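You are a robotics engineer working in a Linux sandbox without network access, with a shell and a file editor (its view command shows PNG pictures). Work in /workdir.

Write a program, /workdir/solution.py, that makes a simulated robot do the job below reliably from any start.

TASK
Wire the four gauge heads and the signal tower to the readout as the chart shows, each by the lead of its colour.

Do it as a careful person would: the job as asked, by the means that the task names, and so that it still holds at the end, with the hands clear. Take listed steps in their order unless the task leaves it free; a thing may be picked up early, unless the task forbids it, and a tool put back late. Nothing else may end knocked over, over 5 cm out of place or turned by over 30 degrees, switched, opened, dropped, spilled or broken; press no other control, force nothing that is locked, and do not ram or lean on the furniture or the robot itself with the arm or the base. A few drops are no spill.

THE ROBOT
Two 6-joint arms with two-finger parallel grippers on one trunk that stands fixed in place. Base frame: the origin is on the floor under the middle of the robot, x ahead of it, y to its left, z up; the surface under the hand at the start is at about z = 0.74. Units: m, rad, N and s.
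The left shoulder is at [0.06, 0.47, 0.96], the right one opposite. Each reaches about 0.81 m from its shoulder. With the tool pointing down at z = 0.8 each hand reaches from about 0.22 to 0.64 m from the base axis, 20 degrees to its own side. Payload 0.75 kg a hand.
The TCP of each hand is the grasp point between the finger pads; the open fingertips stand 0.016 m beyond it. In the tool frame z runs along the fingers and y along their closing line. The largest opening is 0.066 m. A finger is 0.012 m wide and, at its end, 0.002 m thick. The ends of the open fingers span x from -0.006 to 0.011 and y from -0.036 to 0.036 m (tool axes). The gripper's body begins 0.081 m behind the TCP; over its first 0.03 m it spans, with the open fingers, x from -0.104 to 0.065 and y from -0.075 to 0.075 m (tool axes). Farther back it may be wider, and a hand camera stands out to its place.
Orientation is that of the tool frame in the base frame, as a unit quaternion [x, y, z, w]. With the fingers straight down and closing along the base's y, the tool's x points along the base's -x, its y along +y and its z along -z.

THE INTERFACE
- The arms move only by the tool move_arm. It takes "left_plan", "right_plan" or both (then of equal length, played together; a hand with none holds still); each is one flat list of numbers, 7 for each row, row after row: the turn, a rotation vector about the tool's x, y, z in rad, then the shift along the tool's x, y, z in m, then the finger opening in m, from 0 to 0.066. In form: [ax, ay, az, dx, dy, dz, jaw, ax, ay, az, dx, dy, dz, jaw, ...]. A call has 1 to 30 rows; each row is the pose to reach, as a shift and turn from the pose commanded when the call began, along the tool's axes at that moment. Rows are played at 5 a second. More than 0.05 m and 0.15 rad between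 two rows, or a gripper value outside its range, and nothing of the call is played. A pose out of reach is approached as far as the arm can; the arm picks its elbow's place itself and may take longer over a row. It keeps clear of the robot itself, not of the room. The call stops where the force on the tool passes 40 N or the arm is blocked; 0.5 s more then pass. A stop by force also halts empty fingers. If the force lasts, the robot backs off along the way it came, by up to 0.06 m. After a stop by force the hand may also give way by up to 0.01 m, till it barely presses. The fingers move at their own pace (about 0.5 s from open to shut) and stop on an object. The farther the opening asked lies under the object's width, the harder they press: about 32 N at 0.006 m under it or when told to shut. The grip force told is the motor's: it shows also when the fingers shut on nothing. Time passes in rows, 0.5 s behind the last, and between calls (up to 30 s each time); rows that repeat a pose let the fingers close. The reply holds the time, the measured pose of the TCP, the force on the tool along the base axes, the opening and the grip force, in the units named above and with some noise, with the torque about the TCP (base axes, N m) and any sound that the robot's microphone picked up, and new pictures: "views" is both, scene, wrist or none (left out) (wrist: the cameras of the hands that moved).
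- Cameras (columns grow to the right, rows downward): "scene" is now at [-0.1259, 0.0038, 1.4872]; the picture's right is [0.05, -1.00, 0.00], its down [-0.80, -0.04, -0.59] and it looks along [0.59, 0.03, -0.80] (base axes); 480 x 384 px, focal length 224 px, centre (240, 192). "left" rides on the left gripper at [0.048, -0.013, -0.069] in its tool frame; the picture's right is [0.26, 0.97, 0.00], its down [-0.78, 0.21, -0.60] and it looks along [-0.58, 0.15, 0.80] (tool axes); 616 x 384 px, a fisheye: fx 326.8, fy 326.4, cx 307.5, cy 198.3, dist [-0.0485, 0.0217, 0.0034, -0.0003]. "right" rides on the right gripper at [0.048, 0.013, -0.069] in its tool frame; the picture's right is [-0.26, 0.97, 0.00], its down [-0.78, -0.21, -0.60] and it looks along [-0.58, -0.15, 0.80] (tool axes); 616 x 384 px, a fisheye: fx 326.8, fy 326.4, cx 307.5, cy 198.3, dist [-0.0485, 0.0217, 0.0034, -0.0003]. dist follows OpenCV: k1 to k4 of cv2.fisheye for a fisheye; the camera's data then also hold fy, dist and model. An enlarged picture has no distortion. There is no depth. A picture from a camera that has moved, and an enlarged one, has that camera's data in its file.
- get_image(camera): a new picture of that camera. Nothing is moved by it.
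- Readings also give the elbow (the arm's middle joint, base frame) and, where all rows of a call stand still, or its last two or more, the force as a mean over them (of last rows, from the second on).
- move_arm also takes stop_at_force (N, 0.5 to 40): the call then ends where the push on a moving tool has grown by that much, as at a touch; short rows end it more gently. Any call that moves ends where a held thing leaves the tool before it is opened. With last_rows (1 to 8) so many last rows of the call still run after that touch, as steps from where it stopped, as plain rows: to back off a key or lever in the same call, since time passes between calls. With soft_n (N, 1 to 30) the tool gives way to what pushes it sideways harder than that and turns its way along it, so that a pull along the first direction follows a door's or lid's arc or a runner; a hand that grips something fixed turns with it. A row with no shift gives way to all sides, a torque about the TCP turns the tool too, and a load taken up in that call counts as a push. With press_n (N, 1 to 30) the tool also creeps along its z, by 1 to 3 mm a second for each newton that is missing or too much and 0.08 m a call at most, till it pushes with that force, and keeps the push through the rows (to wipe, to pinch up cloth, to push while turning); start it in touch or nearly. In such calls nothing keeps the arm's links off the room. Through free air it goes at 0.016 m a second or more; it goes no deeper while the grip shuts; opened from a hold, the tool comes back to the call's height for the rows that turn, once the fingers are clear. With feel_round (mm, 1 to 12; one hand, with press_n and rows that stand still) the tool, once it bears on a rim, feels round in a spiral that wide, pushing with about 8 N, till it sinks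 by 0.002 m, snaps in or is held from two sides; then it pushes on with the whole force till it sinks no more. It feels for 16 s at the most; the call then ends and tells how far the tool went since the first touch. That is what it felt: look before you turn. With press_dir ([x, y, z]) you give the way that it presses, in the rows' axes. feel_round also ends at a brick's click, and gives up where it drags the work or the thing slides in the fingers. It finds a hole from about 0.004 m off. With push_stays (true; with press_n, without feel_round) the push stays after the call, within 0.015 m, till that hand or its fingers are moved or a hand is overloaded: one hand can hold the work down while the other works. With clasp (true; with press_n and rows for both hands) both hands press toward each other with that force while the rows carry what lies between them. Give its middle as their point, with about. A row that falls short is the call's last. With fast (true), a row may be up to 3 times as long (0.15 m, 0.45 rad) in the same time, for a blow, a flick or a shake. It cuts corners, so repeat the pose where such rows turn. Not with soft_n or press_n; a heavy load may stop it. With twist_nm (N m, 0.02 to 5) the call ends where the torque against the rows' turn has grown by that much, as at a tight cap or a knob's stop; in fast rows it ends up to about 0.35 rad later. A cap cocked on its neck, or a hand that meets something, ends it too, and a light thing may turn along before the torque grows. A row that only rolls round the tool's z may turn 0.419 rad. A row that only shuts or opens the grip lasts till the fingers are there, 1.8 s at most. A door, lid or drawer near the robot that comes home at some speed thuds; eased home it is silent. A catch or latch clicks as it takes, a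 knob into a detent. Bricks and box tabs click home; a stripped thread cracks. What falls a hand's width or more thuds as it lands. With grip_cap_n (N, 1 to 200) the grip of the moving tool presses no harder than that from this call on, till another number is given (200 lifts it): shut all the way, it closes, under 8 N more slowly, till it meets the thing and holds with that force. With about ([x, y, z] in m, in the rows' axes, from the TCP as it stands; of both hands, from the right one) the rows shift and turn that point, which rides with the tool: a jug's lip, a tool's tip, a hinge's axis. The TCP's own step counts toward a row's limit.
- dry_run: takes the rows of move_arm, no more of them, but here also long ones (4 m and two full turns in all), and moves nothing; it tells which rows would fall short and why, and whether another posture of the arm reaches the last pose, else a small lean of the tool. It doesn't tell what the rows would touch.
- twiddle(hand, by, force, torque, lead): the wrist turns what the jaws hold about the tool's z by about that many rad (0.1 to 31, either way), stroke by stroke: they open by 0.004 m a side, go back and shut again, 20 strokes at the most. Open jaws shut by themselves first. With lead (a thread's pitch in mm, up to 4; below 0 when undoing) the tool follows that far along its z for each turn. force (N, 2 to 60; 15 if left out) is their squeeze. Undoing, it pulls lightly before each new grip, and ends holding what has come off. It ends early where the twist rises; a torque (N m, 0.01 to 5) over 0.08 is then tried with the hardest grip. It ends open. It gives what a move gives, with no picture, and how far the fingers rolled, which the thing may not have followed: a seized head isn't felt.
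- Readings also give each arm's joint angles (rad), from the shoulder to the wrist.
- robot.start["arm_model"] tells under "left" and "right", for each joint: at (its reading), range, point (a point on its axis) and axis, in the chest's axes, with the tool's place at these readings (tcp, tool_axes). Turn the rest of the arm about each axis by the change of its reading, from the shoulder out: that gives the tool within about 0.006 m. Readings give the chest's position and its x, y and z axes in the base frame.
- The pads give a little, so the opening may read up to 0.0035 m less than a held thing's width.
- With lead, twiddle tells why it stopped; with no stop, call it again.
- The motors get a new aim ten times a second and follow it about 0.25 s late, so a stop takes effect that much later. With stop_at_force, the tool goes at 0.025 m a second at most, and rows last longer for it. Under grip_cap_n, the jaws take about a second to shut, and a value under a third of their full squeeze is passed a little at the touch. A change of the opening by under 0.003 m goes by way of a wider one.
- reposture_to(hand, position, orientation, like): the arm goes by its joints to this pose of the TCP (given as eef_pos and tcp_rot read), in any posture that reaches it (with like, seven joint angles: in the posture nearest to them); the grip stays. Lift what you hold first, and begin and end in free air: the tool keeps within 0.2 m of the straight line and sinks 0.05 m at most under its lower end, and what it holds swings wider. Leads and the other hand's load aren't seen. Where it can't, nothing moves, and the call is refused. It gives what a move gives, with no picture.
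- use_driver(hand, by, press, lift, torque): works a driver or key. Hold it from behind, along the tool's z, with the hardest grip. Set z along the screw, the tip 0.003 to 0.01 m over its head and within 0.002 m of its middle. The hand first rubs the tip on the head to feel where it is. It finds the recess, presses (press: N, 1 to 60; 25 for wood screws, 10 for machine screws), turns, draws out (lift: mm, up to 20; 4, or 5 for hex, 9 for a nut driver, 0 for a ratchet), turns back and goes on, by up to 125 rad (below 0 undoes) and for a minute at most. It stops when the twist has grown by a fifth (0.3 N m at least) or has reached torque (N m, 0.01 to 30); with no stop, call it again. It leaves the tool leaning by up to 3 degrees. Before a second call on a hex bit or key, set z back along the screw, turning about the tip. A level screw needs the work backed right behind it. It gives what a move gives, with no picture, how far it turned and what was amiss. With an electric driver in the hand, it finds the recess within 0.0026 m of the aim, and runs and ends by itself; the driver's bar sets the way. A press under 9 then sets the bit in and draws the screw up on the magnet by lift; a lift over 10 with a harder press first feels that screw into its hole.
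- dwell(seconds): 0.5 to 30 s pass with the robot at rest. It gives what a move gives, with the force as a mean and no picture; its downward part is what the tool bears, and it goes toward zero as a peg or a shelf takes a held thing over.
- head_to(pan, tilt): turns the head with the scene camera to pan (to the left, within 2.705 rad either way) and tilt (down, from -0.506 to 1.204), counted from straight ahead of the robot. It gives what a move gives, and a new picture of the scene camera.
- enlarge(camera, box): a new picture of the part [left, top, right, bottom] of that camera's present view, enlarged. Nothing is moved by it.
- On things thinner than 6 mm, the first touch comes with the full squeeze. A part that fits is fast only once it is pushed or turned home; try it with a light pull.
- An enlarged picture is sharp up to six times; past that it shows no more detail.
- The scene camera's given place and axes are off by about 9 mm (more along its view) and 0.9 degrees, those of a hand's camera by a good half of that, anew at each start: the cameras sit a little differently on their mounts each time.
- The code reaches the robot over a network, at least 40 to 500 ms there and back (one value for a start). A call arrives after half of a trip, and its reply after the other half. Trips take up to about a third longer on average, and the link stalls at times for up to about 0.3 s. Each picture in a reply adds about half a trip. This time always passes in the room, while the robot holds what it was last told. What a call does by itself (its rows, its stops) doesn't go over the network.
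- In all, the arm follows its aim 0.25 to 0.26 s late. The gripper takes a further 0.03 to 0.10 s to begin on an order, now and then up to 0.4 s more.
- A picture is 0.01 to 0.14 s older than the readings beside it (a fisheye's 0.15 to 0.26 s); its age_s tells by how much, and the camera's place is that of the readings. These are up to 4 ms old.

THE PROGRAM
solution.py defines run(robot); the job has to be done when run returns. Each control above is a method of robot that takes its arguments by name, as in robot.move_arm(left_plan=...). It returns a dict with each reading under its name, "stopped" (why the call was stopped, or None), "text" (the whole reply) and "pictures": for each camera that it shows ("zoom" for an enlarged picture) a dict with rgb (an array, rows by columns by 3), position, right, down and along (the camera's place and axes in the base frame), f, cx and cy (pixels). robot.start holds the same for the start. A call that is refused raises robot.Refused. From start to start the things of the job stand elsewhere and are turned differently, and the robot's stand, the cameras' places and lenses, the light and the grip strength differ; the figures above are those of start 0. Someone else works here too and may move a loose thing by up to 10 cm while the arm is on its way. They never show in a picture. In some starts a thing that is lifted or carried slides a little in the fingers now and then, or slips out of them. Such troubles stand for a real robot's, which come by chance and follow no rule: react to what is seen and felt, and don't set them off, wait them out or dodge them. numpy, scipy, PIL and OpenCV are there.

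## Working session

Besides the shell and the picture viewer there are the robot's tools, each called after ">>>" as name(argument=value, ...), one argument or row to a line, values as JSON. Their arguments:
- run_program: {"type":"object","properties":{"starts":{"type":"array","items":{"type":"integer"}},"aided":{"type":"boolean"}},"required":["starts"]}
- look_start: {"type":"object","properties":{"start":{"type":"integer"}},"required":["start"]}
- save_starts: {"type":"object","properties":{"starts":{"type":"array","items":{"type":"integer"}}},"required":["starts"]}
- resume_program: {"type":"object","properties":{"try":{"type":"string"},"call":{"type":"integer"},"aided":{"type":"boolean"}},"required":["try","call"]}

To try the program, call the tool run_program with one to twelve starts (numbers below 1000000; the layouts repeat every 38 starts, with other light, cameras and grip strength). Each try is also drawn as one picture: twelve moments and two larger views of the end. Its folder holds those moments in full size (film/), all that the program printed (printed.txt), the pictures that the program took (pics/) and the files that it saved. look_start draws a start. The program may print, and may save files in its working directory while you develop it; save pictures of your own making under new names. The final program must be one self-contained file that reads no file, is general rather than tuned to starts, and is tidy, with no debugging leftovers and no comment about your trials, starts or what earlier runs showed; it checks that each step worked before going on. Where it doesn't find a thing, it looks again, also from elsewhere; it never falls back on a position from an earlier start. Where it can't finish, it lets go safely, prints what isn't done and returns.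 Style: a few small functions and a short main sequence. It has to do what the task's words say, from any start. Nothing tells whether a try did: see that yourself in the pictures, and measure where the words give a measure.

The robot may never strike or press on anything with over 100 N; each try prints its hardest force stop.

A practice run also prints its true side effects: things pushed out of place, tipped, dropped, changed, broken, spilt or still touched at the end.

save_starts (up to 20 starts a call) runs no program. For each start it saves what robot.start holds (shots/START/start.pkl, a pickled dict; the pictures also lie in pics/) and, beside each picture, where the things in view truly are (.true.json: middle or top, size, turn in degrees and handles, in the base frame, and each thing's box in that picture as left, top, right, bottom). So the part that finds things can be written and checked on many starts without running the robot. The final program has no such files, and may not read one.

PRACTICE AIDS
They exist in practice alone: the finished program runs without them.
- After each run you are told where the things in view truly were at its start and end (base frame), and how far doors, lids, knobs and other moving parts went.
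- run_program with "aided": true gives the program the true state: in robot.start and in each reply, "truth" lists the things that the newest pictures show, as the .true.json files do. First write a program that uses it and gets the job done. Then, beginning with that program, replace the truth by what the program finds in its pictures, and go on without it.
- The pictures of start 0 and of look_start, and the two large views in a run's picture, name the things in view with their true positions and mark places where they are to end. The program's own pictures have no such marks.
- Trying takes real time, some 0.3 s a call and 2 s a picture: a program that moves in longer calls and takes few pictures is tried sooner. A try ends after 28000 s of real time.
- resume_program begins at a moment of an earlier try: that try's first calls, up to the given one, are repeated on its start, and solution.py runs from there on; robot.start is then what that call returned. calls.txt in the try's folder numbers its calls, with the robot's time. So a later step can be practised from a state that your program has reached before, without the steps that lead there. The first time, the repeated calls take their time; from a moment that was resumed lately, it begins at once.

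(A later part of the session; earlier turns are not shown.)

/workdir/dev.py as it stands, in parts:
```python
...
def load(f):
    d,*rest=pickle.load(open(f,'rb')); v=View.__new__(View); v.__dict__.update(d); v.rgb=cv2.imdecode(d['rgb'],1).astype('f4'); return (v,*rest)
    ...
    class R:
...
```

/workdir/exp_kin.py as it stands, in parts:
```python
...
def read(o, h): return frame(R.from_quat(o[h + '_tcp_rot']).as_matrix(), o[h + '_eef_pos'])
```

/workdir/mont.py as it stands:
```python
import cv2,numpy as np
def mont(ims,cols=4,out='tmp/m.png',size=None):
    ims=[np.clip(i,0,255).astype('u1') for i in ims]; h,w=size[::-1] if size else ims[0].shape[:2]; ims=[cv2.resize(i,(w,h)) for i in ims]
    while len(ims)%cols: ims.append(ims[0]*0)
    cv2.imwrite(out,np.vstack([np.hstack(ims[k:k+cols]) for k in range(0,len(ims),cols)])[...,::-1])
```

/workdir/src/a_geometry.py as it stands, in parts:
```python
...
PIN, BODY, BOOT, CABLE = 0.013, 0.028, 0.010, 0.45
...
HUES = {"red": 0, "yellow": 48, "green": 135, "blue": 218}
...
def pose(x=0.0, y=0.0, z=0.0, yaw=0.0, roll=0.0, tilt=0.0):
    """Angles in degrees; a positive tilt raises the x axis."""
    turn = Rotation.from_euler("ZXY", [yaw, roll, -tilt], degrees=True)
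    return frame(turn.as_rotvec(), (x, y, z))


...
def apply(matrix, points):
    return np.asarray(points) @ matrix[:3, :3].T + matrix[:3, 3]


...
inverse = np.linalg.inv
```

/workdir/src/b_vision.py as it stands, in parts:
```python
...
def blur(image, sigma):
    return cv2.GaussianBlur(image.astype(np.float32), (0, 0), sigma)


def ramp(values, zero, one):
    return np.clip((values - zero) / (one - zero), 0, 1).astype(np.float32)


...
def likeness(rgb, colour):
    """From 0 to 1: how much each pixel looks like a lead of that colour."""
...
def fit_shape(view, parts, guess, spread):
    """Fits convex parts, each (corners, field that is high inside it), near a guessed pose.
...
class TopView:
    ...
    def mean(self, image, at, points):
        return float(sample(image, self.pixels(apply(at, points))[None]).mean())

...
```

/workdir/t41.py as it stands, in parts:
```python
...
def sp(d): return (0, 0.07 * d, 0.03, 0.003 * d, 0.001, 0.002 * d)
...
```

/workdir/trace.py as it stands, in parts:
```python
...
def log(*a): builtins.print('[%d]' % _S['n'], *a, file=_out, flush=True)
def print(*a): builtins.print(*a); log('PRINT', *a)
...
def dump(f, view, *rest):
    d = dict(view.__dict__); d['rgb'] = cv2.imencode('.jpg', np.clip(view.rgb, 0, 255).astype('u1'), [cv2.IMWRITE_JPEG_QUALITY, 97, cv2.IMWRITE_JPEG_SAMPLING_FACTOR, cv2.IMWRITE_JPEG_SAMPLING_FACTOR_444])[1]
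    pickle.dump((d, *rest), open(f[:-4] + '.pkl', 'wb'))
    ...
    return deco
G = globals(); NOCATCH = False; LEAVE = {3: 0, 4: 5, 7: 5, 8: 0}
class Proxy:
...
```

```bash
cd /workdir; for s in 42 43; do grep "MOVE\|PRINT\|HOME\|LEAVE\|HEADS\|END" runs/032_start$s/out.txt | sed 's/grip (.*t\([0-9]*\).0) \(conn\|res\|tug\|hand\)/t\1 \2/' | cut -c1-175; echo; done; grep -B6 "cannot be pushed" runs/032_start43/out.txt | cut -c1-220
```

```text
[63] MOVE right black (417.4 -128.2 747.3 y75.6 r0.0 t-0.0) t23 connect (491.5 -32.9 770.0 y3.5 r0.0 t-0.0) costs 0.5 0.0 0.0 tangle 0.00
[82]   HOME black 1 right (-0.5 0.6 0.2 y-0.1 r-0.4 t-0.3) True 1 [-12.5, -6.5, 3.2]
[95] MOVE right black (457.7 -154.9 747.3 y81.4 r-8.0 t-0.0) t23 connect (544.2 -353.4 770.0 y-17.0 r0.0 t-0.0) costs 1.0 0.1 0.0 tangle 0.00
[114]   HOME black 2 right (0.5 0.1 -0.8 y-0.1 r-0.2 t-1.3) True 1 [-15.2, -0.4, 6.2]
[127] MOVE right green (324.9 -133.1 747.3 y111.8 r0.0 t-0.0) t23 connect (501.6 -128.8 770.0 y-13.8 r8.0 t-0.0) costs 0.8 0.0 0.0 tangle 0.00
[147]   LEAVE 0.012197984070364954 True
[150] PRINT Looking again: test.
[183] MOVE right green (502.2 -129.5 769.5 y-13.4 r0.0 t-0.0) t29 reseat (502.2 -129.5 769.5 y-13.4 r0.0 t-0.0) costs -4.2 0.3 0.3 tangle 0.47
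[199]   HOME green 2 right (1.3 0.1 -1.0 y0.5 r0.4 t0.6) False 7 [-2.2, -1.5, 2.0]
[213] MOVE right green (285.3 -152.3 747.3 y109.6 r0.0 t-0.0) t23 connect (488.7 13.1 770.0 y3.5 r0.0 t-0.0) costs 1.4 0.0 0.0 tangle 0.03
[232]   LEAVE 0.0067991318536698 False
[235] PRINT Looking again: test.
[268] MOVE left green (488.8 13.1 770.0 y3.5 r0.0 t-0.0) t29 reseat (488.8 13.1 770.0 y3.5 r0.0 t-0.0) costs -5.2 0.3 0.3 tangle 0.43
[281]   HOME green 1 left (1.2 0.9 -1.1 y3.0 r0.1 t2.0) True 4 [-14.3, -0.8, 2.7]
[294] MOVE left red (374.0 183.5 747.3 y88.5 r0.0 t-0.0) t23 connect (485.9 59.1 770.0 y3.5 r0.0 t-0.0) costs 0.7 0.0 0.0 tangle 0.00
[314]   HOME red 1 left (0.2 0.1 -0.1 y-0.8 r0.5 t-0.4) True 2 [-12.7, 3.5, 1.8]
[327] MOVE left red (417.5 181.5 747.3 y89.0 r-16.0 t-0.0) t23 hand_over (370.0 120.0 747.3 y90.0 r0.0 t-0.0) costs 4.9 0.4 0.0 tangle 0.00
[352] MOVE right red (366.3 120.2 747.3 y97.3 r-8.0 t-0.0) t23 connect (641.2 -220.2 770.0 y6.0 r16.0 t-0.0) costs 2.1 0.1 0.1 tangle 0.01
[371]   HOME red 2 right (-0.0 0.2 0.2 y-0.6 r16.0 t-1.2) True 1 [-15.5, -3.6, 2.7]
[384] MOVE left yellow (408.3 265.7 747.3 y-113.7 r0.0 t-0.0) t23 connect (480.3 150.9 770.0 y3.6 r0.0 t-0.0) costs 0.5 0.0 0.0 tangle 0.00
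[403]   LEAVE 0.008045013822891798 False
[406] PRINT Looking again: test.
[439] MOVE left yellow (480.8 150.9 770.0 y2.8 r0.0 t-0.0) t29 reseat (480.8 150.9 770.0 y2.8 r0.0 t-0.0) costs -4.2 0.3 0.3 tangle 0.26
[449]   HOME yellow 1 left (1.0 0.5 -0.8 y1.4 r-0.2 t0.1) True 1 [-12.1, 5.0, 5.7]
[462] MOVE left yellow (365.4 281.8 747.3 y-95.6 r0.0 t-0.0) t15 connect (556.3 259.1 770.0 y21.3 r-24.0 t-0.0) costs 1.9 0.4 0.7 tangle 0.00
[481]   LEAVE 0.013329840868053054 True
[484] PRINT Looking again: test.
[517] MOVE left yellow (557.5 260.1 769.8 y21.2 r-24.0 t-0.0) t15 reseat (557.5 260.1 769.8 y21.2 r-24.0 t-0.0) costs -3.3 0.7 0.7 tangle 0.36
[533]   HOME yellow 2 left (0.9 0.4 -0.6 y0.9 r-0.3 t1.1) False 7 [-22.8, -5.6, 4.1]
[546] MOVE left blue (290.3 95.2 747.3 y110.2 r8.0 t-0.0) t23 connect (483.1 105.0 770.0 y2.7 r0.0 t-0.0) costs 1.3 0.1 0.0 tangle 0.03
[566]   HOME blue 1 left (-0.6 0.5 -0.8 y-0.4 r-0.3 t-0.5) True 2 [-11.8, 2.3, 1.7]
[579] MOVE left blue (414.9 28.1 747.3 y143.4 r-8.0 t-0.0) t23 hand_over (400.0 390.0 747.3 y90.0 r0.0 t-0.0) costs 5.4 1.3 0.0 tangle 0.00
[604] MOVE left blue (398.9 333.6 747.3 y92.0 r0.0 t-0.0) t23 connect (513.6 418.4 770.0 y6.5 r0.0 t-0.0) costs 0.7 0.0 0.0 tangle 0.01
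[624]   HOME blue 2 left (-0.4 0.5 0.4 y0.1 r-0.2 t-0.8) True 2 [-12.0, -0.6, 0.4]
[637] END t 1591 1075.9

[60] MOVE right black (417.9 -177.8 747.3 y100.1 r0.0 t-0.0) t23 connect (484.6 -75.5 770.0 y3.5 r0.0 t-0.0) costs 0.5 0.0 0.0 tangle 0.00
[80]   HOME black 1 right (-0.7 0.4 -0.5 y-0.5 r-0.5 t-0.2) True 2 [-10.3, -3.2, 1.0]
[93] MOVE right black (475.2 -169.8 747.3 y34.3 r0.0 t-0.0) t23 connect (508.4 -388.8 770.0 y-0.0 r0.0 t-0.0) costs 0.9 0.0 0.0 tangle 0.00
[112]   HOME black 2 right (-0.6 0.1 -0.1 y-0.6 r0.4 t-0.3) True 1 [-10.9, -0.9, 2.6]
[125] MOVE right red (393.9 27.4 747.3 y57.8 r0.0 t-0.0) t23 connect (501.4 -299.9 770.0 y5.0 r0.0 t-0.0) costs 1.7 0.0 0.0 tangle 0.02
[144]   LEAVE 0.011783915433002163 True
[147] PRINT Looking again: test.
[158] MOVE left yellow (399.4 199.2 747.3 y-103.9 r0.0 t-0.0) t23 connect (473.3 108.2 770.0 y3.5 r0.0 t-0.0) costs 0.5 0.0 0.0 tangle 0.00
[177]   LEAVE 0.007639477678691572 False
[180] PRINT Looking again: test.
[213] MOVE right red (503.0 -300.5 768.6 y5.0 r0.0 t-0.0) t29 reseat (503.0 -300.5 768.6 y5.0 r0.0 t-0.0) costs -4.2 0.3 0.3 tangle 0.39
[229]   HOME red 2 right (1.3 0.8 -1.1 y-0.2 r-0.0 t-0.5) False 7 [-22.4, -3.6, -0.1]
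[242] MOVE right red (436.4 -6.7 747.3 y63.9 r-16.0 t-0.0) t23 connect (478.9 16.4 770.0 y3.5 r0.0 t-0.0) costs 0.9 0.4 0.0 tangle 0.02
[261]   HOME red 1 right (-0.5 0.7 0.1 y-0.4 r-0.7 t-0.2) True 1 [-12.4, -6.4, 2.1]
[274] MOVE right green (339.6 -199.6 747.3 y103.3 r0.0 t-0.0) t23 connect (528.5 -183.7 770.0 y7.2 r8.0 t-0.0) costs 4.5 0.0 0.0 tangle 0.31
[294]   HOME green 2 right (-0.1 0.2 -0.4 y0.2 r8.2 t-0.5) True 2 [-12.8, -2.5, 1.3]
[307] MOVE right green (323.0 -220.1 747.3 y88.7 r0.0 t-0.0) t23 connect (481.8 -29.5 770.0 y3.5 r0.0 t-0.0) costs 3.8 0.0 0.0 tangle 0.24
[356] PRINT Looking again: the green plug cannot be pushed in as it is held.
[370] HEADS black (508.8 -370.7 768.6 y-19.4 r0.0 t-0.0) 0.83;
[370] MOVE right green (322.6 -212.7 747.3 y116.7 r0.0 t-0.0) t23 connect (481.8 -29.5 770.0 y3.5 r0.0 t-0.0) costs 6.9 0.0 0.0 tangle 0.33
[389]   LEAVE 0.0073673580638407305 False
[392] PRINT Looking again: test.
[403] HEADS black (508.8 -370.7 768.6 y-19.4 r0.0 t-0.0) 0.83;
[425] MOVE left green (481.5 -29.7 770.0 y3.4 r0.0 t-0.0) t36 reseat (481.5 -29.7 770.0 y3.4 r0.0 t-0.0) costs -3.8 1.2 1.2 tangle 0.44
[437]   HOME green 1 left (3.5 0.6 0.2 y0.8 r0.1 t-1.8) True 3 [-14.1, 4.7, 1.3]
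[450] HEADS black (508.8 -370.7 768.6 y-19.4 r0.0 t-0.0) 0.83;
[450] MOVE left blue (339.5 220.6 747.3 y107.2 r0.0 t-0.0) t23 connect (464.6 343.8 770.0 y13.7 r0.0 t-0.0) costs 0.8 0.0 0.0 tangle 0.01
[477]   LEAVE 0.013933547221349466 True
[480] PRINT Looking again: test.
[491] HEADS black (508.8 -370.7 768.6 y-19.4 r0.0 t-0.0) 0.83;
[513] MOVE left yellow (473.3 108.1 770.0 y3.5 r0.0 t-0.0) t29 reseat (473.3 108.1 770.0 y3.5 r0.0 t-0.0) costs -4.2 0.3 0.3 tangle 0.38
[523]   HOME yellow 1 left (3.2 0.3 -0.8 y0.2 r0.3 t1.4) True 1 [-12.9, 7.6, 6.7]
[536] HEADS black (508.8 -370.7 768.6 y-19.4 r0.0 t-0.0) 0.83;
[536] MOVE left yellow (467.4 191.8 747.3 y-39.8 r8.0 t0.0) t23 connect (486.8 230.5 770.0 y-10.9 r0.0 t-0.0) costs 1.2 0.1 0.0 tangle 0.07
[555]   HOME yellow 2 left (0.2 0.7 0.1 y-0.1 r0.0 t-0.5) True 1 [-12.1, 4.4, 5.4]
[568] HEADS black (508.8 -370.7 768.6 y-19.4 r0.0 t-0.0) 0.83;
[590] MOVE left blue (465.2 344.7 770.2 y14.0 r0.0 t-0.0) t29 reseat (465.2 344.7 770.2 y14.0 r0.0 t-0.0) costs -4.2 0.3 0.3 tangle 0.19
[606]   HOME blue 2 left (1.4 0.4 -0.8 y-0.1 r0.2 t-0.4) False 7 [-23.0, -2.7, 4.6]
[619] HEADS black (508.8 -370.7 768.6 y-19.4 r0.0 t-0.0) 0.83;
[619] MOVE left blue (301.6 210.1 747.3 y100.0 r0.0 t-0.0) t23 connect (476.1 62.2 770.0 y3.2 r0.0 t-0.0) costs 1.8 0.0 0.0 tangle 0.07
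[639]   HOME blue 1 left (-0.4 1.1 -0.6 y-0.7 r0.3 t0.1) True 2 [-10.7, 1.3, 1.2]
[652] HEADS black (508.8 -370.7 768.6 y-19.4 r0.0 t-0.0) 0.83;
[652] END t 1352 792.9

[352]     go r 1 (448.5 -30.8 763.3 y4.4 r0.1 t20.0) err [0.3 0.7 0.5] F [-2.3, -4.7, 1.2] 0.0137 
[353]     go r 6 (459.4 -30.1 763.3 y4.4 r0.1 t20.0) err [-7.5  2.2 -1.2] F [-6.7, -6.1, 0.1] 0.0137 
[353]   ENTER False (-12.2 2.3 -2.6 y0.2 r-0.5 t-0.7)
[354]     go r 1 (437.4 -30.9 764.5 y4.4 r0.1 t20.0) err [-2.7  0.6 -0.8] F [3.8, 5.0, -2.8] 0.0137 
[355]   plug v088_green.jpg (453.6 -29.4 772.5 y4.7 r-0.5 t6.7) d (0.1 0.6 3.6 y1.2 r-0.1 t6.9) f 0.74 hand in plug (-19.7 0.7 -6.6 y-0.1 r0.1 t13.2)
[356]     go r 1 (437.4 -30.9 764.5 y4.4 r0.1 t20.0) err [-1.4 -1.2 -0.7] F [3.4, 6.0, -2.8] 0.0137 
[356] PRINT Looking again: the green plug cannot be pushed in as it is held.
```

```bash
cd /workdir && sed -i 's/LEAVE = {3: 0, 4: 5, 7: 5, 8: 0}/LEAVE = {}/' trace.py; awk -F'[][]' '$2>=316 && $2<=356' runs/032_start43/out.txt | grep -v ring1 | sed 's/ d (.*) f / f /; s/\.jpg ([^)]*)//' | cut -c1-130 | head -44; cat seg.sh; ./seg.sh runs/032_start43 300 332 400
```

```text
[317]     go r 2 (322.9 -235.7 779.4 y91.8 r-0.1 t24.7) err [-0.4  0.4 -3.4] F [1.4, 0.9, -2.8] 0.0139 
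[318]   plug v062_green f 0.71 hand in plug (-18.4 1.0 -5.7 y0.9 r-0.0 t25.9)
[319]     go r 22 (436.4 -31.3 764.3 y4.4 r-0.0 t25.9) err [ 2.   0.2 -0.5] F [1.7, 1.2, 1.5] 0.0137 
[320]   plug v063_green f 0.68 hand in plug (-18.4 1.0 -5.2 y0.5 r0.0 t21.5)
[321]     go r 1 (439.8 -31.4 765.4 y3.9 r0.0 t21.5) err [ 1.9 -2.3  0.3] F [-3.4, -4.4, 0.4] 0.0137 
[322]   plug v066_green f 0.67 hand in plug (-18.4 1.1 -5.0 y0.6 r0.0 t22.0)
[323]     go r 1 (443.3 -30.5 765.2 y3.9 r0.0 t22.0) err [ 0.4 -0.1  0.8] F [-2.2, -3.3, 0.6] 0.0137 
[324]     go r 1 (447.3 -30.2 765.2 y3.9 r0.0 t22.0) err [ 1.4 -1.4  0. ] F [-1.5, -4.5, 1.5] 0.0137 
[325]     go r 6 (458.3 -29.6 765.2 y3.9 r0.0 t22.0) err [-5.9  1.  -2.2] F [-5.2, -4.3, 1.0] 0.0137 
[325]   ENTER False (-10.8 0.8 -1.7 y0.1 r-0.6 t-0.4)
[326]     go r 1 (436.3 -30.3 764.6 y3.9 r0.0 t22.0) err [-1.8 -0.5 -6.7] F [2.7, 5.3, -2.3] 0.0137 
[327]   plug v068_green f 0.66 hand in plug (-18.0 1.1 -4.9 y1.0 r0.0 t23.4)
[328]     go r 1 (441.3 -31.6 765.7 y4.4 r0.0 t23.4) err [-0.9 -2.7 -8.3] F [4.7, 5.3, -2.3] 0.0137 
[329]   plug v071_green f 0.69 hand in plug (-18.1 1.0 -4.9 y0.9 r0.0 t23.1)
[330]     go r 1 (445.0 -31.0 765.1 y4.1 r0.0 t23.1) err [-1.4 -0.9 -1.2] F [-0.9, -0.5, -0.7] 0.0137 
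[331]     go r 1 (449.0 -30.8 765.1 y4.1 r0.0 t23.1) err [ 2.3 -1.7  3. ] F [-2.8, -3.8, 0.7] 0.0137 
[332]     go r 6 (460.0 -30.2 765.1 y4.1 r0.0 t23.1) err [-7.8  4.1 -1.1] F [-8.2, -7.1, 1.5] 0.0137 
[332]   ENTER False (-12.5 4.0 -0.7 y0.3 r-0.2 t-0.5)
[333]     go r 1 (438.0 -30.8 764.5 y4.1 r0.0 t23.1) err [-2.2  2.7 -2.9] F [3.3, 4.0, -2.5] 0.0137 
[334]   plug v073_green f 0.68 hand in plug (-18.0 1.0 -4.9 y1.2 r0.0 t23.3)
[335]     go r 1 (440.8 -32.7 765.4 y4.7 r0.0 t23.3) err [ 0.   1.  -3.4] F [3.4, 3.7, -2.3] 0.0137 
[336]   plug v076_green f 0.67 hand in plug (-18.7 1.0 -5.1 y0.7 r0.1 t20.6)
[337]     go r 1 (444.4 -32.5 764.9 y4.1 r0.1 t20.6) err [ 2.1 -0.2  2.8] F [-1.5, -2.9, 0.5] 0.0137 
[338]     go r 1 (448.4 -32.3 764.9 y4.1 r0.1 t20.6) err [1.8 2.  1.3] F [-0.1, -1.5, 1.0] 0.0137 
[339]     go r 6 (459.4 -31.7 764.9 y4.1 r0.1 t20.6) err [-7.4  2.  -0.6] F [-6.9, -5.0, 1.4] 0.0137 
[339]   ENTER False (-12.2 0.6 -0.3 y0.3 r-0.0 t-0.5)
[340]     go r 1 (437.3 -31.0 764.4 y4.1 r0.1 t20.6) err [-4.2  0.5  0. ] F [3.8, 5.9, -1.8] 0.0137 
[341]   plug v078_green f 0.66 hand in plug (-18.6 1.0 -5.2 y1.1 r0.1 t20.9)
[342]     go r 1 (440.2 -31.3 766.3 y4.6 r0.1 t20.9) err [-0.4 -1.   1. ] F [-3.6, -3.2, 0.8] 0.0137 
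[343]   plug v081_green f 0.67 hand in plug (-18.3 1.0 -4.9 y1.1 r0.0 t22.2)
[344]     go r 1 (444.8 -30.6 767.2 y4.3 r0.0 t22.2) err [-0.9  2.5  0.5] F [-1.8, -1.9, 1.1] 0.0137 
[345]     go r 1 (448.8 -30.3 767.2 y4.3 r0.0 t22.2) err [-0.4 -1.4 -0.2] F [-3.9, -4.1, 0.1] 0.0137 
[346]     go r 6 (459.8 -29.7 767.2 y4.3 r0.0 t22.2) err [-7.7  2.8 -3.4] F [-7.9, -7.0, 1.1] 0.0137 
[346]   ENTER False (-12.5 2.8 -1.7 y0.4 r-0.3 t-0.7)
[347]     go r 1 (437.8 -30.4 765.2 y4.3 r0.0 t22.2) err [-2.3  0.9 -2.6] F [3.8, 5.2, -2.5] 0.0137 
[348]   plug v083_green f 0.71 hand in plug (-18.6 1.0 -5.1 y1.1 r0.0 t21.1)
[349]     go r 1 (439.9 -31.4 763.2 y4.6 r0.0 t21.1) err [ 0.4 -0.6  0.1] F [-2.7, -3.6, 1.0] 0.0137 
[350]   plug v086_green f 0.66 hand in plug (-18.7 1.0 -5.2 y1.0 r0.1 t20.0)
[351]     go r 1 (444.5 -31.0 763.3 y4.4 r0.1 t20.0) err [ 0.2  0.6 -0.8] F [-3.0, -4.4, 0.6] 0.0137 
[352]     go r 1 (448.5 -30.8 763.3 y4.4 r0.1 t20.0) err [0.3 0.7 0.5] F [-2.3, -4.7, 1.2] 0.0137 
[353]     go r 6 (459.4 -30.1 763.3 y4.4 r0.1 t20.0) err [-7.5  2.2 -1.2] F [-6.7, -6.1, 0.1] 0.0137 
[353]   ENTER False (-12.2 2.3 -2.6 y0.2 r-0.5 t-0.7)
[354]     go r 1 (437.4 -30.9 764.5 y4.4 r0.1 t20.0) err [-2.7  0.6 -0.8] F [3.8, 5.0, -2.8] 0.0137 
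[355]   plug v088_green f 0.74 hand in plug (-19.7 0.7 -6.6 y-0.1 r0.1 t13.2)
#!/bin/bash
awk -F'[][]' -v a=$2 -v b=$3 '$2>=a && $2<=b' $1/out.txt | grep -v "TEXT move_arm \['stops so far[^']*'\]$" | sed -E 's/ +/ /g; s/\[ /[/g; s/ hand in plug/ hip/' | cut -c1-${4:-170}
[307] SURVEY v059_survey.jpg done 5 plugs 4 t 485
[307] MOVE right green (323.0 -220.1 747.3 y88.7 r0.0 t-0.0) grip (-20.0 0.0 -4.4 y-0.0 r0.0 t23.0) connect (481.8 -29.5 770.0 y3.5 r0.0 t-0.0) costs 3.8 0.0 0.0 tangle 0.24
[308] go r 21 (322.6 -240.1 788.0 y88.7 r0.0 t23.0) err [1. -1.7 -1.6] F [0.5, -0.1, 0.6] 0.0295 
[309] go r 1 (322.6 -240.1 773.0 y88.7 r0.0 t23.0) err [0.5 -0.7 1.7] F [0.8, 0.2, 1.4] 0.0295 
[310] plug v060_green.jpg (322.2 -215.1 744.2 y91.1 r-0.1 t2.4) d (4.9 0.9 -3.2 y2.4 r-0.1 t2.4) f 0.80 hip (-24.4 -0.4 31.6 y-2.3 r-0.3 t20.8)
[311] go r 1 (322.6 -235.7 756.9 y91.1 r-0.1 t25.4) err [0.5 -0.5 -0.5] F [-2.2, -1.3, 2.1] 0.0295 
[312] plug v061_green.jpg (322.3 -214.6 744.4 y91.8 r-0.1 t1.7) d (0.5 -0.1 0.2 y0.6 r0.0 t-0.7) f 0.78 hip (-21.2 -0.2 12.6 y-0.8 r-0.2 t23.4)
[313] go r 1 (323.0 -234.8 749.4 y91.8 r-0.1 t24.7) err [-1.4 1.9 -0.8] F [-1.7, -1.6, 2.5] 0.0295 
[314] go r 1 (323.0 -234.6 743.9 y91.8 r-0.1 t24.7) err [-0.3 0.8 -0.9] F [-0.3, -0.3, 1.3] 0.0295 
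[315] go r 1 (323.0 -234.5 739.4 y91.8 r-0.1 t24.7) err [-0.5 0.2 0.4] F [-2.0, -2.4, 3.4] 0.0293 
[317] go r 2 (322.9 -235.7 779.4 y91.8 r-0.1 t24.7) err [-0.4 0.4 -3.4] F [1.4, 0.9, -2.8] 0.0139 
[318] plug v062_green.jpg (323.2 -216.7 781.3 y91.2 r0.1 t-1.1) d (-1.3 -1.3 0.3 y-0.9 r-0.0 t-2.9) f 0.71 hip (-18.4 1.0 -5.7 y0.9 r-0.0 t25.9)
[319] go r 22 (436.4 -31.3 764.3 y4.4 r-0.0 t25.9) err [2. 0.2 -0.5] F [1.7, 1.2, 1.5] 0.0137 
[320] plug v063_green.jpg (456.3 -31.0 770.6 y3.7 r-0.1 t4.8) d (-0.4 0.1 0.9 y0.4 r-0.0 t4.4) f 0.68 hip (-18.4 1.0 -5.2 y0.5 r0.0 t21.5)
[320] ring1 v064_ring.jpg (482.2 -29.3 770.0 y3.4 r0.0 t-0.0) d (0.4 0.1 -0.0 y-0.2 r0.0 t-0.0) f 0.71
[320] ring1 v065_ring.jpg (482.3 -29.3 770.0 y3.0 r0.0 t-0.0) d (0.5 0.1 -0.0 y-0.5 r0.0 t-0.0) f 0.71
[321] go r 1 (439.8 -31.4 765.4 y3.9 r0.0 t21.5) err [1.9 -2.3 0.3] F [-3.4, -4.4, 0.4] 0.0137 
[322] plug v066_green.jpg (460.1 -33.7 770.6 y3.0 r-0.4 t-0.3) d (0.0 -0.0 -0.3 y-0.1 r-0.0 t-0.5) f 0.67 hip (-18.4 1.1 -5.0 y0.6 r0.0 t22.0)
[322] ring1 v067_ring.jpg (481.7 -28.7 769.6 y3.3 r0.0 t-0.0) d (-0.5 0.7 -0.4 y-0.0 r0.0 t-0.0) f 0.53
[323] go r 1 (443.3 -30.5 765.2 y3.9 r0.0 t22.0) err [0.4 -0.1 0.8] F [-2.2, -3.3, 0.6] 0.0137 
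[324] go r 1 (447.3 -30.2 765.2 y3.9 r0.0 t22.0) err [1.4 -1.4 0. ] F [-1.5, -4.5, 1.5] 0.0137 
[325] go r 6 (458.3 -29.6 765.2 y3.9 r0.0 t22.0) err [-5.9 1. -2.2] F [-5.2, -4.3, 1.0] 0.0137 
[325] ENTER False (-10.8 0.8 -1.7 y0.1 r-0.6 t-0.4)
[326] go r 1 (436.3 -30.3 764.6 y3.9 r0.0 t22.0) err [-1.8 -0.5 -6.7] F [2.7, 5.3, -2.3] 0.0137 
[327] plug v068_green.jpg (452.7 -30.9 762.2 y2.9 r-0.4 t-1.8) d (-0.3 -0.1 -0.6 y-0.4 r-0.0 t-1.5) f 0.66 hip (-18.0 1.1 -4.9 y1.0 r0.0 t23.4)
[327] ring1 v069_ring.jpg (483.3 -29.6 770.0 y3.4 r0.0 t-0.0) d (1.6 -1.0 0.4 y0.1 r0.0 t-0.0) f 0.89
[327] ring1 v070_ring.jpg (483.4 -29.6 769.9 y3.5 r0.0 t-0.0) d (1.7 -1.0 0.4 y0.2 r0.0 t-0.0) f 0.89
[328] go r 1 (441.3 -31.6 765.7 y4.4 r0.0 t23.4) err [-0.9 -2.7 -8.3] F [4.7, 5.3, -2.3] 0.0137 
[329] plug v071_green.jpg (458.5 -34.2 762.3 y3.5 r-0.5 t-0.1) d (0.0 0.1 0.2 y0.1 r-0.0 t0.3) f 0.69 hip (-18.1 1.0 -4.9 y0.9 r0.0 t23.1)
[329] ring1 v072_ring.jpg (483.0 -29.3 769.5 y3.2 r0.0 t-0.0) d (-0.3 0.3 -0.5 y-0.2 r0.0 t-0.0) f 0.62
[330] go r 1 (445.0 -31.0 765.1 y4.1 r0.0 t23.1) err [-1.4 -0.9 -1.2] F [-0.9, -0.5, -0.7] 0.0137 
[331] go r 1 (449.0 -30.8 765.1 y4.1 r0.0 t23.1) err [2.3 -1.7 3. ] F [-2.8, -3.8, 0.7] 0.0137 
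[332] go r 6 (460.0 -30.2 765.1 y4.1 r0.0 t23.1) err [-7.8 4.1 -1.1] F [-8.2, -7.1, 1.5] 0.0137 
[332] ENTER False (-12.5 4.0 -0.7 y0.3 r-0.2 t-0.5)
```

View /workdir/tmp/m.png

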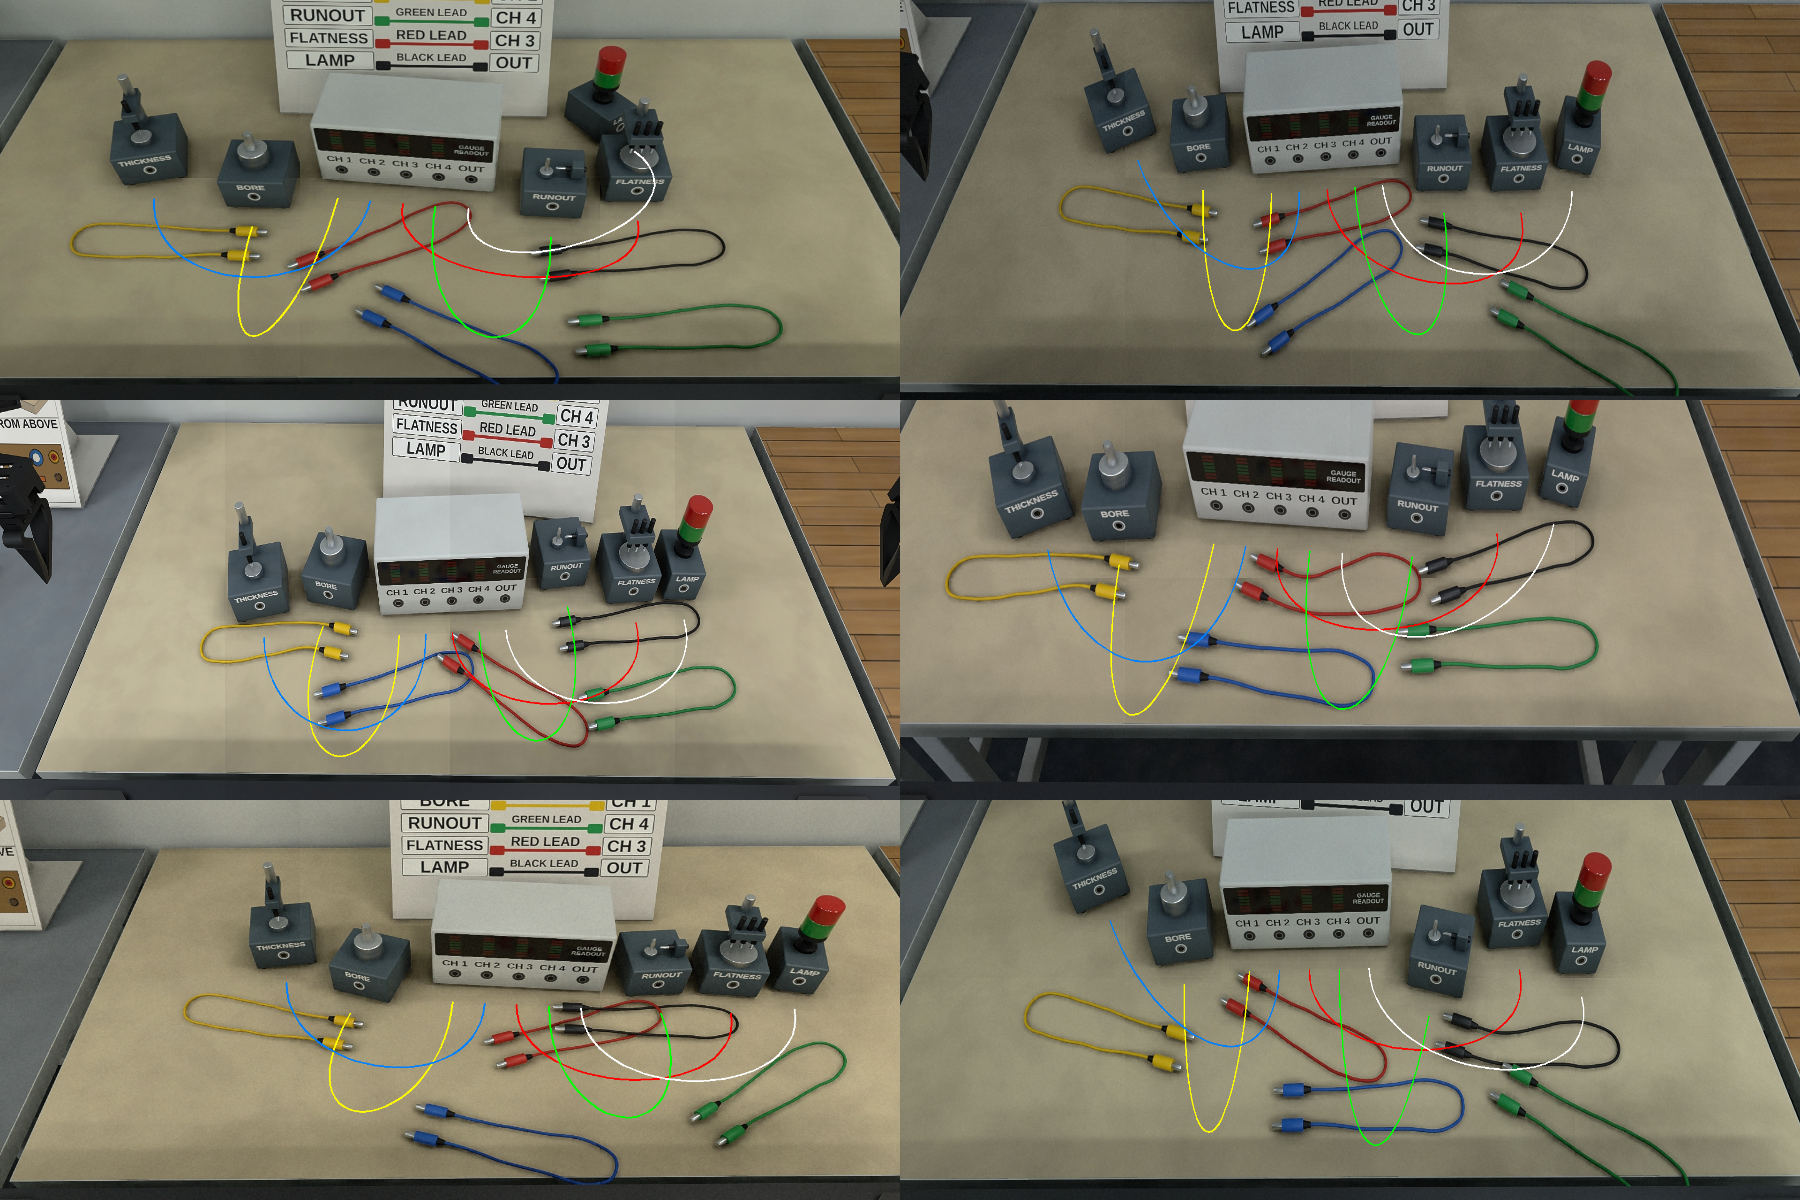

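```bash
cd /workdir && cat cl.py whole.py; cat > sh.py <<'EOF'
# sh.py RUN_START n n n ... : logged pictures by number (surveys wide, close views square)
import sys,glob,cv2,numpy as np
r,s=sys.argv[1].split('_'); H=330; row=[];rows=[]
for n in sys.argv[2:]:
    if '_' in n: r,s=n.split('_'); continue
    f=glob.glob('runs/%s_start%s/v%03d_*.jpg'%(r,s,int(n)))[0]; im=cv2.imread(f)
    if im.shape[1]>700: h,w=im.shape[:2]; im=im[max(0,h-800):h-40,w//2-760:w//2+760]
    im=cv2.resize(im,(im.shape[1]*H//im.shape[0],H),interpolation=cv2.INTER_AREA); im=(255*(im/255)**.75).astype('u1'); cv2.putText(im,s+':'+n,(3,15),0,.5,(0,255,255))
    if sum(x.shape[1] for x in row)+im.shape[1]>1700: rows.append(row); row=[]
    row.append(im)
rows=[np.hstack(r) for r in rows+[row]]; W=max(r.shape[1] for r in rows)
cv2.imwrite('tmp/m.png',np.vstack([np.pad(r,((0,0),(0,W-r.shape[1]),(0,0))) for r in rows]))
EOF
python3 sh.py 032_43 59 66 76 86 89
```

```text
import cv2,numpy as np,sys,glob
d=sys.argv[1]; ims=[]
for n in sys.argv[2:]:
    if '_' in n: d=n; continue
    f=glob.glob('runs/%s/v%03d_*.jpg'%(d.replace('_','_start'),int(n)))[0]; i=cv2.resize(cv2.imread(f),(400,400)); cv2.putText(i,d+' '+n,(5,390),0,0.6,(255,255,255),2); ims.append(i)
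while len(ims)%4: ims.append(ims[0]*0)
cv2.imwrite('tmp/m.png',np.vstack([np.hstack(ims[k:k+4]) for k in range(0,len(ims),4)]))
import cv2,numpy as np,sys,glob
ims=[]
for a in sys.argv[1:]:
    d,n=a.split(':'); fs=sorted(glob.glob('runs/%s/v*_survey.jpg'%d.replace('_','_start'))); i=cv2.imread(fs[int(n)])
    i=i[-520:-20].copy(); i=cv2.resize(i,(1440,int(500*1440/i.shape[1]))); cv2.putText(i,a,(5,i.shape[0]-10),0,0.7,(255,255,255),2); ims.append(i)
cv2.imwrite('tmp/m.png',np.vstack(ims))
```

View /workdir/tmp/m.png

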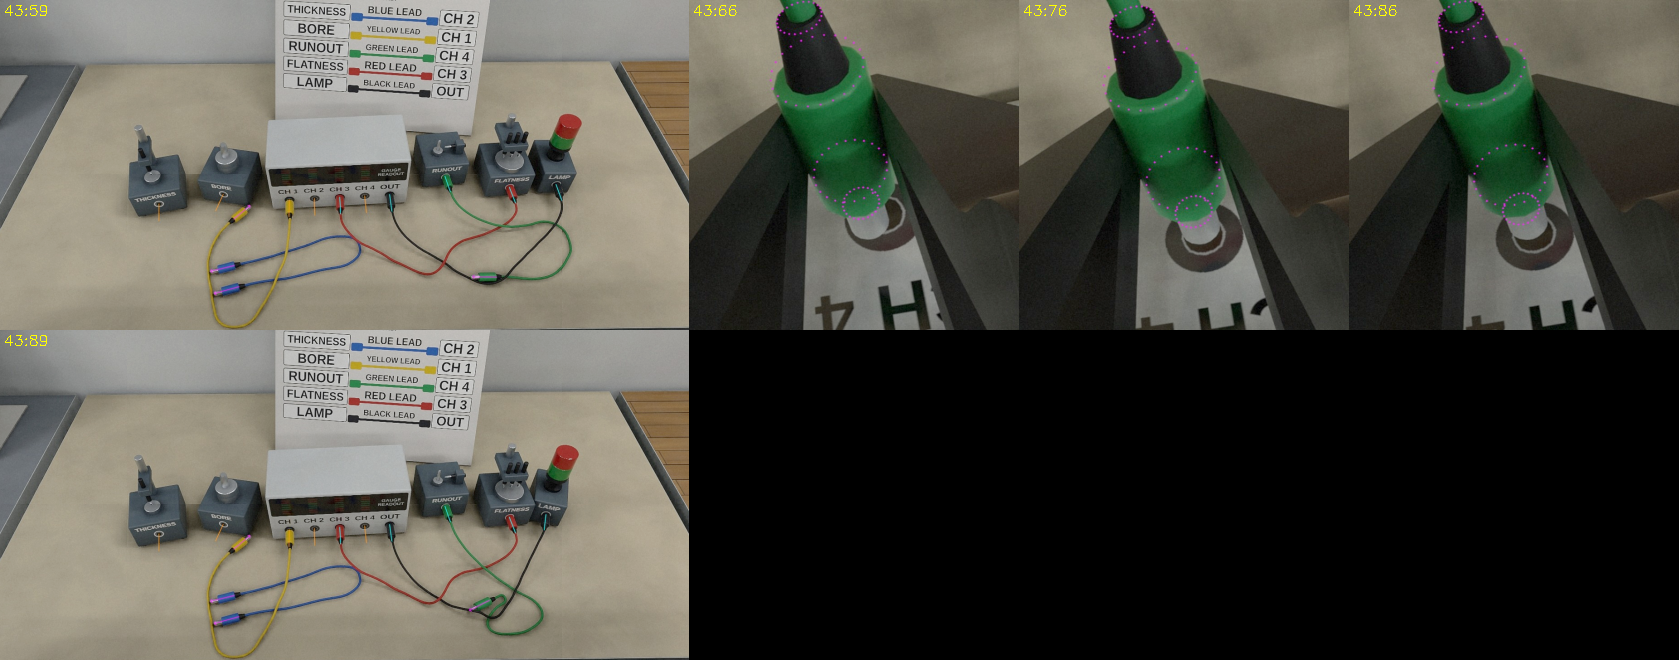

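```bash
cd /workdir && cat > t49.py <<'EOF'
from dev import *
import re
from t41 import body,boot,sp
def cases(pat):
  C=[]
  for d in sorted(sum((glob.glob(p) for p in pat),[])):
    last=None
    for a in open(d+'/out.txt').read().split('\n'):
        if m:=re.search(r'plug (v\d+_\w+)\.jpg',a): last=d+'/'+m[1]+'.pkl'
        if m:=re.search(r'(HOME \w+ \d \w+|ENTER False) \((\S+) (\S+) (\S+) y(\S+) r(\S+) t(\S+)\)( True)?',a):
            x=[float(k) for k in m.groups()[1:7]]
            if m[8] or m[1][0]=='E': C.append((last,pose(*np.array(x[:3])/1e3,*x[3:]),m[1][0]=='H'))
  return C
def fit(name,view,c,g,s):
    light=np.log(view.rgb+12); dark=-.6*light.max(2); hp=0.7*(blur(light,1.2)-blur(light,10)); lk=likeness(view.rgb,c)
    if name=='old': parts=[(body,lk),(boot,dark)]
    if name=='hp': parts=[(body,hp),(boot,dark)]
    if name=='both': parts=[(body,hp),(body,lk),(boot,dark)]
    if name[:2]=='ch':
        ax={'red':(1,-.5,-.5),'green':(-.75,1,-.25),'blue':(-.9,-.1,1),'yellow':(.55,.45,-1)}[c]; ch=light@np.float32(ax)
        if name=='ch': ch=blur(ch,1.2)-blur(ch,10)
        else: ch=np.minimum(blur(ch,1.2),0.6)
        parts=[(body,ch),(boot,dark)]
    if name=='soft':
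        hue,sat,val=cv2.split(cv2.cvtColor(blur(view.rgb,1),cv2.COLOR_RGB2HSV)); fl=.33 if c=='yellow' else .2
        parts=[(body,ramp(sat*val/(val+6),fl,fl+.3)*ramp(np.abs((hue-HUES[c]+180)%360-180),32,22)),(boot,dark)]
    return fit_shape(view,parts,g,s)
if __name__=='__main__':
  C=[c for c in cases(['runs/029*','runs/03*']) if 'black' not in c[0]]; C=[c for k,c in enumerate(C) if k%2 or not c[2]]; names=sys.argv[1:]; R={n:[] for n in names}
  for f,H,ok in C:
    v,c,g,s,at,hand=load(f)
    for n in names:
        a,fo=fit(n,v,c,g,sp(1)); R[n].append([*(apply(H@inverse(at)@a,(PIN,0,0))-(PIN,0,0))*1e3,fo])
  ok=np.array([c[2] for c in C]); print(ok.sum(),len(ok))
  for n in names:
    r=R[n]=np.array(R[n]); print(n,'mean',r[ok].mean(0),'sd',r[ok].std(0),'z',np.percentile(r[ok,2],(0,5,95,100)),'f',np.percentile(r[ok,3],(0,5,50)))
  np.set_printoptions(precision=1)
  for k in np.flatnonzero(~ok): print(C[k][0][5:-4],*['%.1f/%.2f'%tuple(R[n][k,2:]) for n in names])
  pickle.dump((C,R),open('tmp/t49.pkl','wb'))
EOF
time python3 t49.py old hp both ch ch2 soft
```

```text
107 153
old mean [ 0.246  0.024 -0.581  0.761] sd [0.781 0.587 0.676 0.048] z [-3.464 -1.676  0.351  0.643] f [0.521 0.681 0.764]
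hp mean [ 0.152  0.059 -0.469  0.845] sd [0.787 0.556 0.733 0.041] z [-3.809 -1.518  0.387  0.793] f [0.535 0.792 0.854]
both mean [ 0.095  0.068 -0.447  0.779] sd [0.787 0.546 0.662 0.037] z [-3.348 -1.486  0.435  0.688] f [0.606 0.72  0.787]
ch mean [ 0.227  0.091 -0.431  0.782] sd [0.793 0.549 0.651 0.04 ] z [-3.345 -1.444  0.437  0.773] f [0.507 0.738 0.785]
ch2 mean [ 0.005  0.099 -0.222  0.746] sd [0.779 0.543 0.659 0.055] z [-3.229 -1.114  0.625  0.949] f [0.521 0.667 0.743]
soft mean [ 0.114  0.065 -0.362  0.739] sd [0.79  0.602 0.677 0.05 ] z [-3.294 -1.348  0.563  0.822] f [0.465 0.657 0.743]
029_start28/v088_blue -4.1/0.79 -4.3/0.87 -4.2/0.81 -4.3/0.78 -3.9/0.77 -3.9/0.72
029_start30/v082_blue -3.8/0.76 -3.6/0.81 -3.7/0.79 -3.6/0.74 -3.4/0.76 -3.6/0.74
029_start30/v086_blue -1.9/0.76 -1.6/0.81 -1.7/0.77 -1.6/0.74 -1.4/0.76 -1.6/0.73
029_start30/v090_blue -0.8/0.73 -0.5/0.81 -0.6/0.74 -0.5/0.72 -0.3/0.72 -0.5/0.72
029_start31/v064_green -1.1/0.78 -1.0/0.88 -1.1/0.80 -1.0/0.77 -1.0/0.76 -0.9/0.78
029_start31/v068_green -0.8/0.77 -0.7/0.85 -0.8/0.78 -0.7/0.73 -0.6/0.72 -0.7/0.75
029_start35/v053_red -1.9/0.60 -3.9/0.83 0.2/0.61 -2.1/0.66 -2.0/0.50 -1.9/0.51
029_start35/v057_red -3.8/0.58 -4.0/0.78 -2.8/0.56 -3.8/0.62 -3.7/0.50 -3.6/0.51
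029_start35/v061_red -2.7/0.62 -4.7/0.84 -2.5/0.59 -2.9/0.65 -2.6/0.51 -2.6/0.51
029_start35/v065_red -5.8/0.62 -5.4/0.74 -5.4/0.56 -5.9/0.60 -5.8/0.51 -5.4/0.50
029_start35/v069_red -10.0/0.57 -12.2/0.78 -9.8/0.54 -10.6/0.62 -10.3/0.51 -10.0/0.53
029_start35/v073_red -7.9/0.60 -8.1/0.76 -6.5/0.58 -7.9/0.60 -7.8/0.55 -7.8/0.56
029_start35/v211_blue -1.2/0.80 -1.0/0.95 -1.1/0.82 -1.2/0.84 -1.0/0.79 -1.1/0.78
029_start35/v215_blue -3.0/0.85 -2.8/0.89 -2.8/0.82 -2.9/0.87 -2.7/0.85 -2.8/0.81
029_start37/v079_yellow -0.7/0.75 -0.2/0.82 -0.4/0.76 -0.3/0.81 -0.2/0.68 -0.3/0.72
029_start64/v032_green -4.8/0.83 -4.6/0.86 -4.6/0.83 -4.7/0.80 -4.5/0.81 -4.5/0.80
029_start64/v036_green -5.1/0.81 -5.1/0.86 -5.1/0.81 -5.1/0.79 -4.9/0.78 -4.9/0.79
029_start64/v064_green -1.5/0.78 -1.3/0.86 -1.4/0.81 -1.2/0.74 -1.1/0.72 -1.2/0.71
029_start64/v076_red -1.9/0.69 1.9/0.81 0.3/0.64 -0.0/0.62 1.4/0.70 1.7/0.67
030_start32/v027_green 3.0/0.82 3.1/0.85 3.1/0.81 3.2/0.84 3.3/0.84 3.4/0.85
030_start32/v032_green 3.4/0.81 3.5/0.85 3.5/0.82 3.5/0.84 3.7/0.84 3.8/0.85
030_start32/v037_green 2.8/0.83 2.9/0.83 2.8/0.82 2.9/0.84 3.1/0.85 3.1/0.85
030_start32/v042_green 2.0/0.83 2.1/0.85 2.1/0.81 2.2/0.87 2.4/0.85 2.4/0.85
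030_start32/v118_blue -1.0/0.61 -5.5/0.81 -0.9/0.60 -6.2/0.77 -1.0/0.57 -1.0/0.58
030_start32/v123_blue -2.2/0.61 -6.9/0.84 -2.2/0.56 -7.4/0.74 -2.3/0.56 -2.3/0.57
030_start32/v128_blue -2.0/0.62 -1.4/0.78 -1.7/0.57 -2.4/0.62 -2.0/0.56 -2.0/0.58
030_start32/v133_blue 0.1/0.65 0.3/0.75 0.4/0.63 -0.2/0.62 0.2/0.60 0.1/0.60
030_start32/v138_blue -3.2/0.65 -1.9/0.72 -3.0/0.62 -3.5/0.62 -3.1/0.59 -3.1/0.59
030_start32/v143_blue -2.3/0.65 -1.2/0.75 -2.0/0.65 -2.6/0.64 -2.2/0.59 -2.3/0.58
030_start35/v059_red -3.1/0.68 -2.8/0.86 -2.9/0.74 -2.9/0.76 -2.7/0.66 -2.9/0.65
031_start58/v085_yellow -0.2/0.72 0.0/0.81 -0.0/0.74 -0.1/0.78 0.2/0.69 -0.0/0.72
031_start59/v070_yellow -3.7/0.60 -0.5/0.69 0.3/0.65 -0.5/0.65 -1.8/0.56 -1.8/0.56
031_start60/v074_yellow 0.2/0.76 0.3/0.82 0.4/0.75 0.3/0.79 0.7/0.67 0.5/0.74
031_start60/v079_yellow 1.8/0.78 1.9/0.82 1.9/0.75 1.9/0.80 2.2/0.68 2.0/0.75
031_start62/v112_green -1.5/0.78 -1.2/0.85 -1.4/0.79 -1.2/0.81 -1.2/0.82 -1.3/0.83
031_start62/v117_green 2.0/0.78 2.2/0.83 2.1/0.77 2.3/0.84 2.4/0.84 2.2/0.82
031_start70/v090_blue -2.0/0.76 -1.9/0.87 -2.0/0.78 -2.0/0.79 -1.8/0.72 -1.8/0.74
031_start72/v096_red -5.3/0.71 -8.2/0.74 -7.5/0.62 -7.2/0.69 -1.6/0.60 -5.1/0.67
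031_start72/v101_red -7.3/0.72 -9.1/0.76 -8.6/0.70 -9.4/0.72 -6.9/0.69 -7.1/0.71
031_start72/v106_red -5.8/0.75 -6.8/0.79 -6.2/0.71 -7.6/0.68 -5.3/0.70 -5.5/0.69
032_start43/v066_green -2.4/0.68 5.0/0.90 -2.1/0.63 2.5/0.72 3.3/0.72 4.8/0.79
032_start43/v071_green -1.8/0.69 0.4/0.74 0.3/0.63 3.9/0.71 4.3/0.72 6.5/0.83
032_start43/v076_green -2.3/0.67 -0.5/0.75 -0.4/0.66 2.9/0.72 3.3/0.74 5.4/0.81
032_start43/v081_green -1.5/0.65 5.2/0.90 -1.4/0.64 2.8/0.74 5.2/0.81 5.1/0.79
032_start43/v086_green -3.6/0.66 2.4/0.85 -4.6/0.65 0.4/0.69 2.7/0.81 2.5/0.78
032_start43/v108_blue -1.8/0.83 -1.9/0.85 -1.8/0.83 -1.8/0.80 -1.5/0.78 -1.6/0.83
real	1m52.774s
user	1m41.685s
sys	0m14.373s
```

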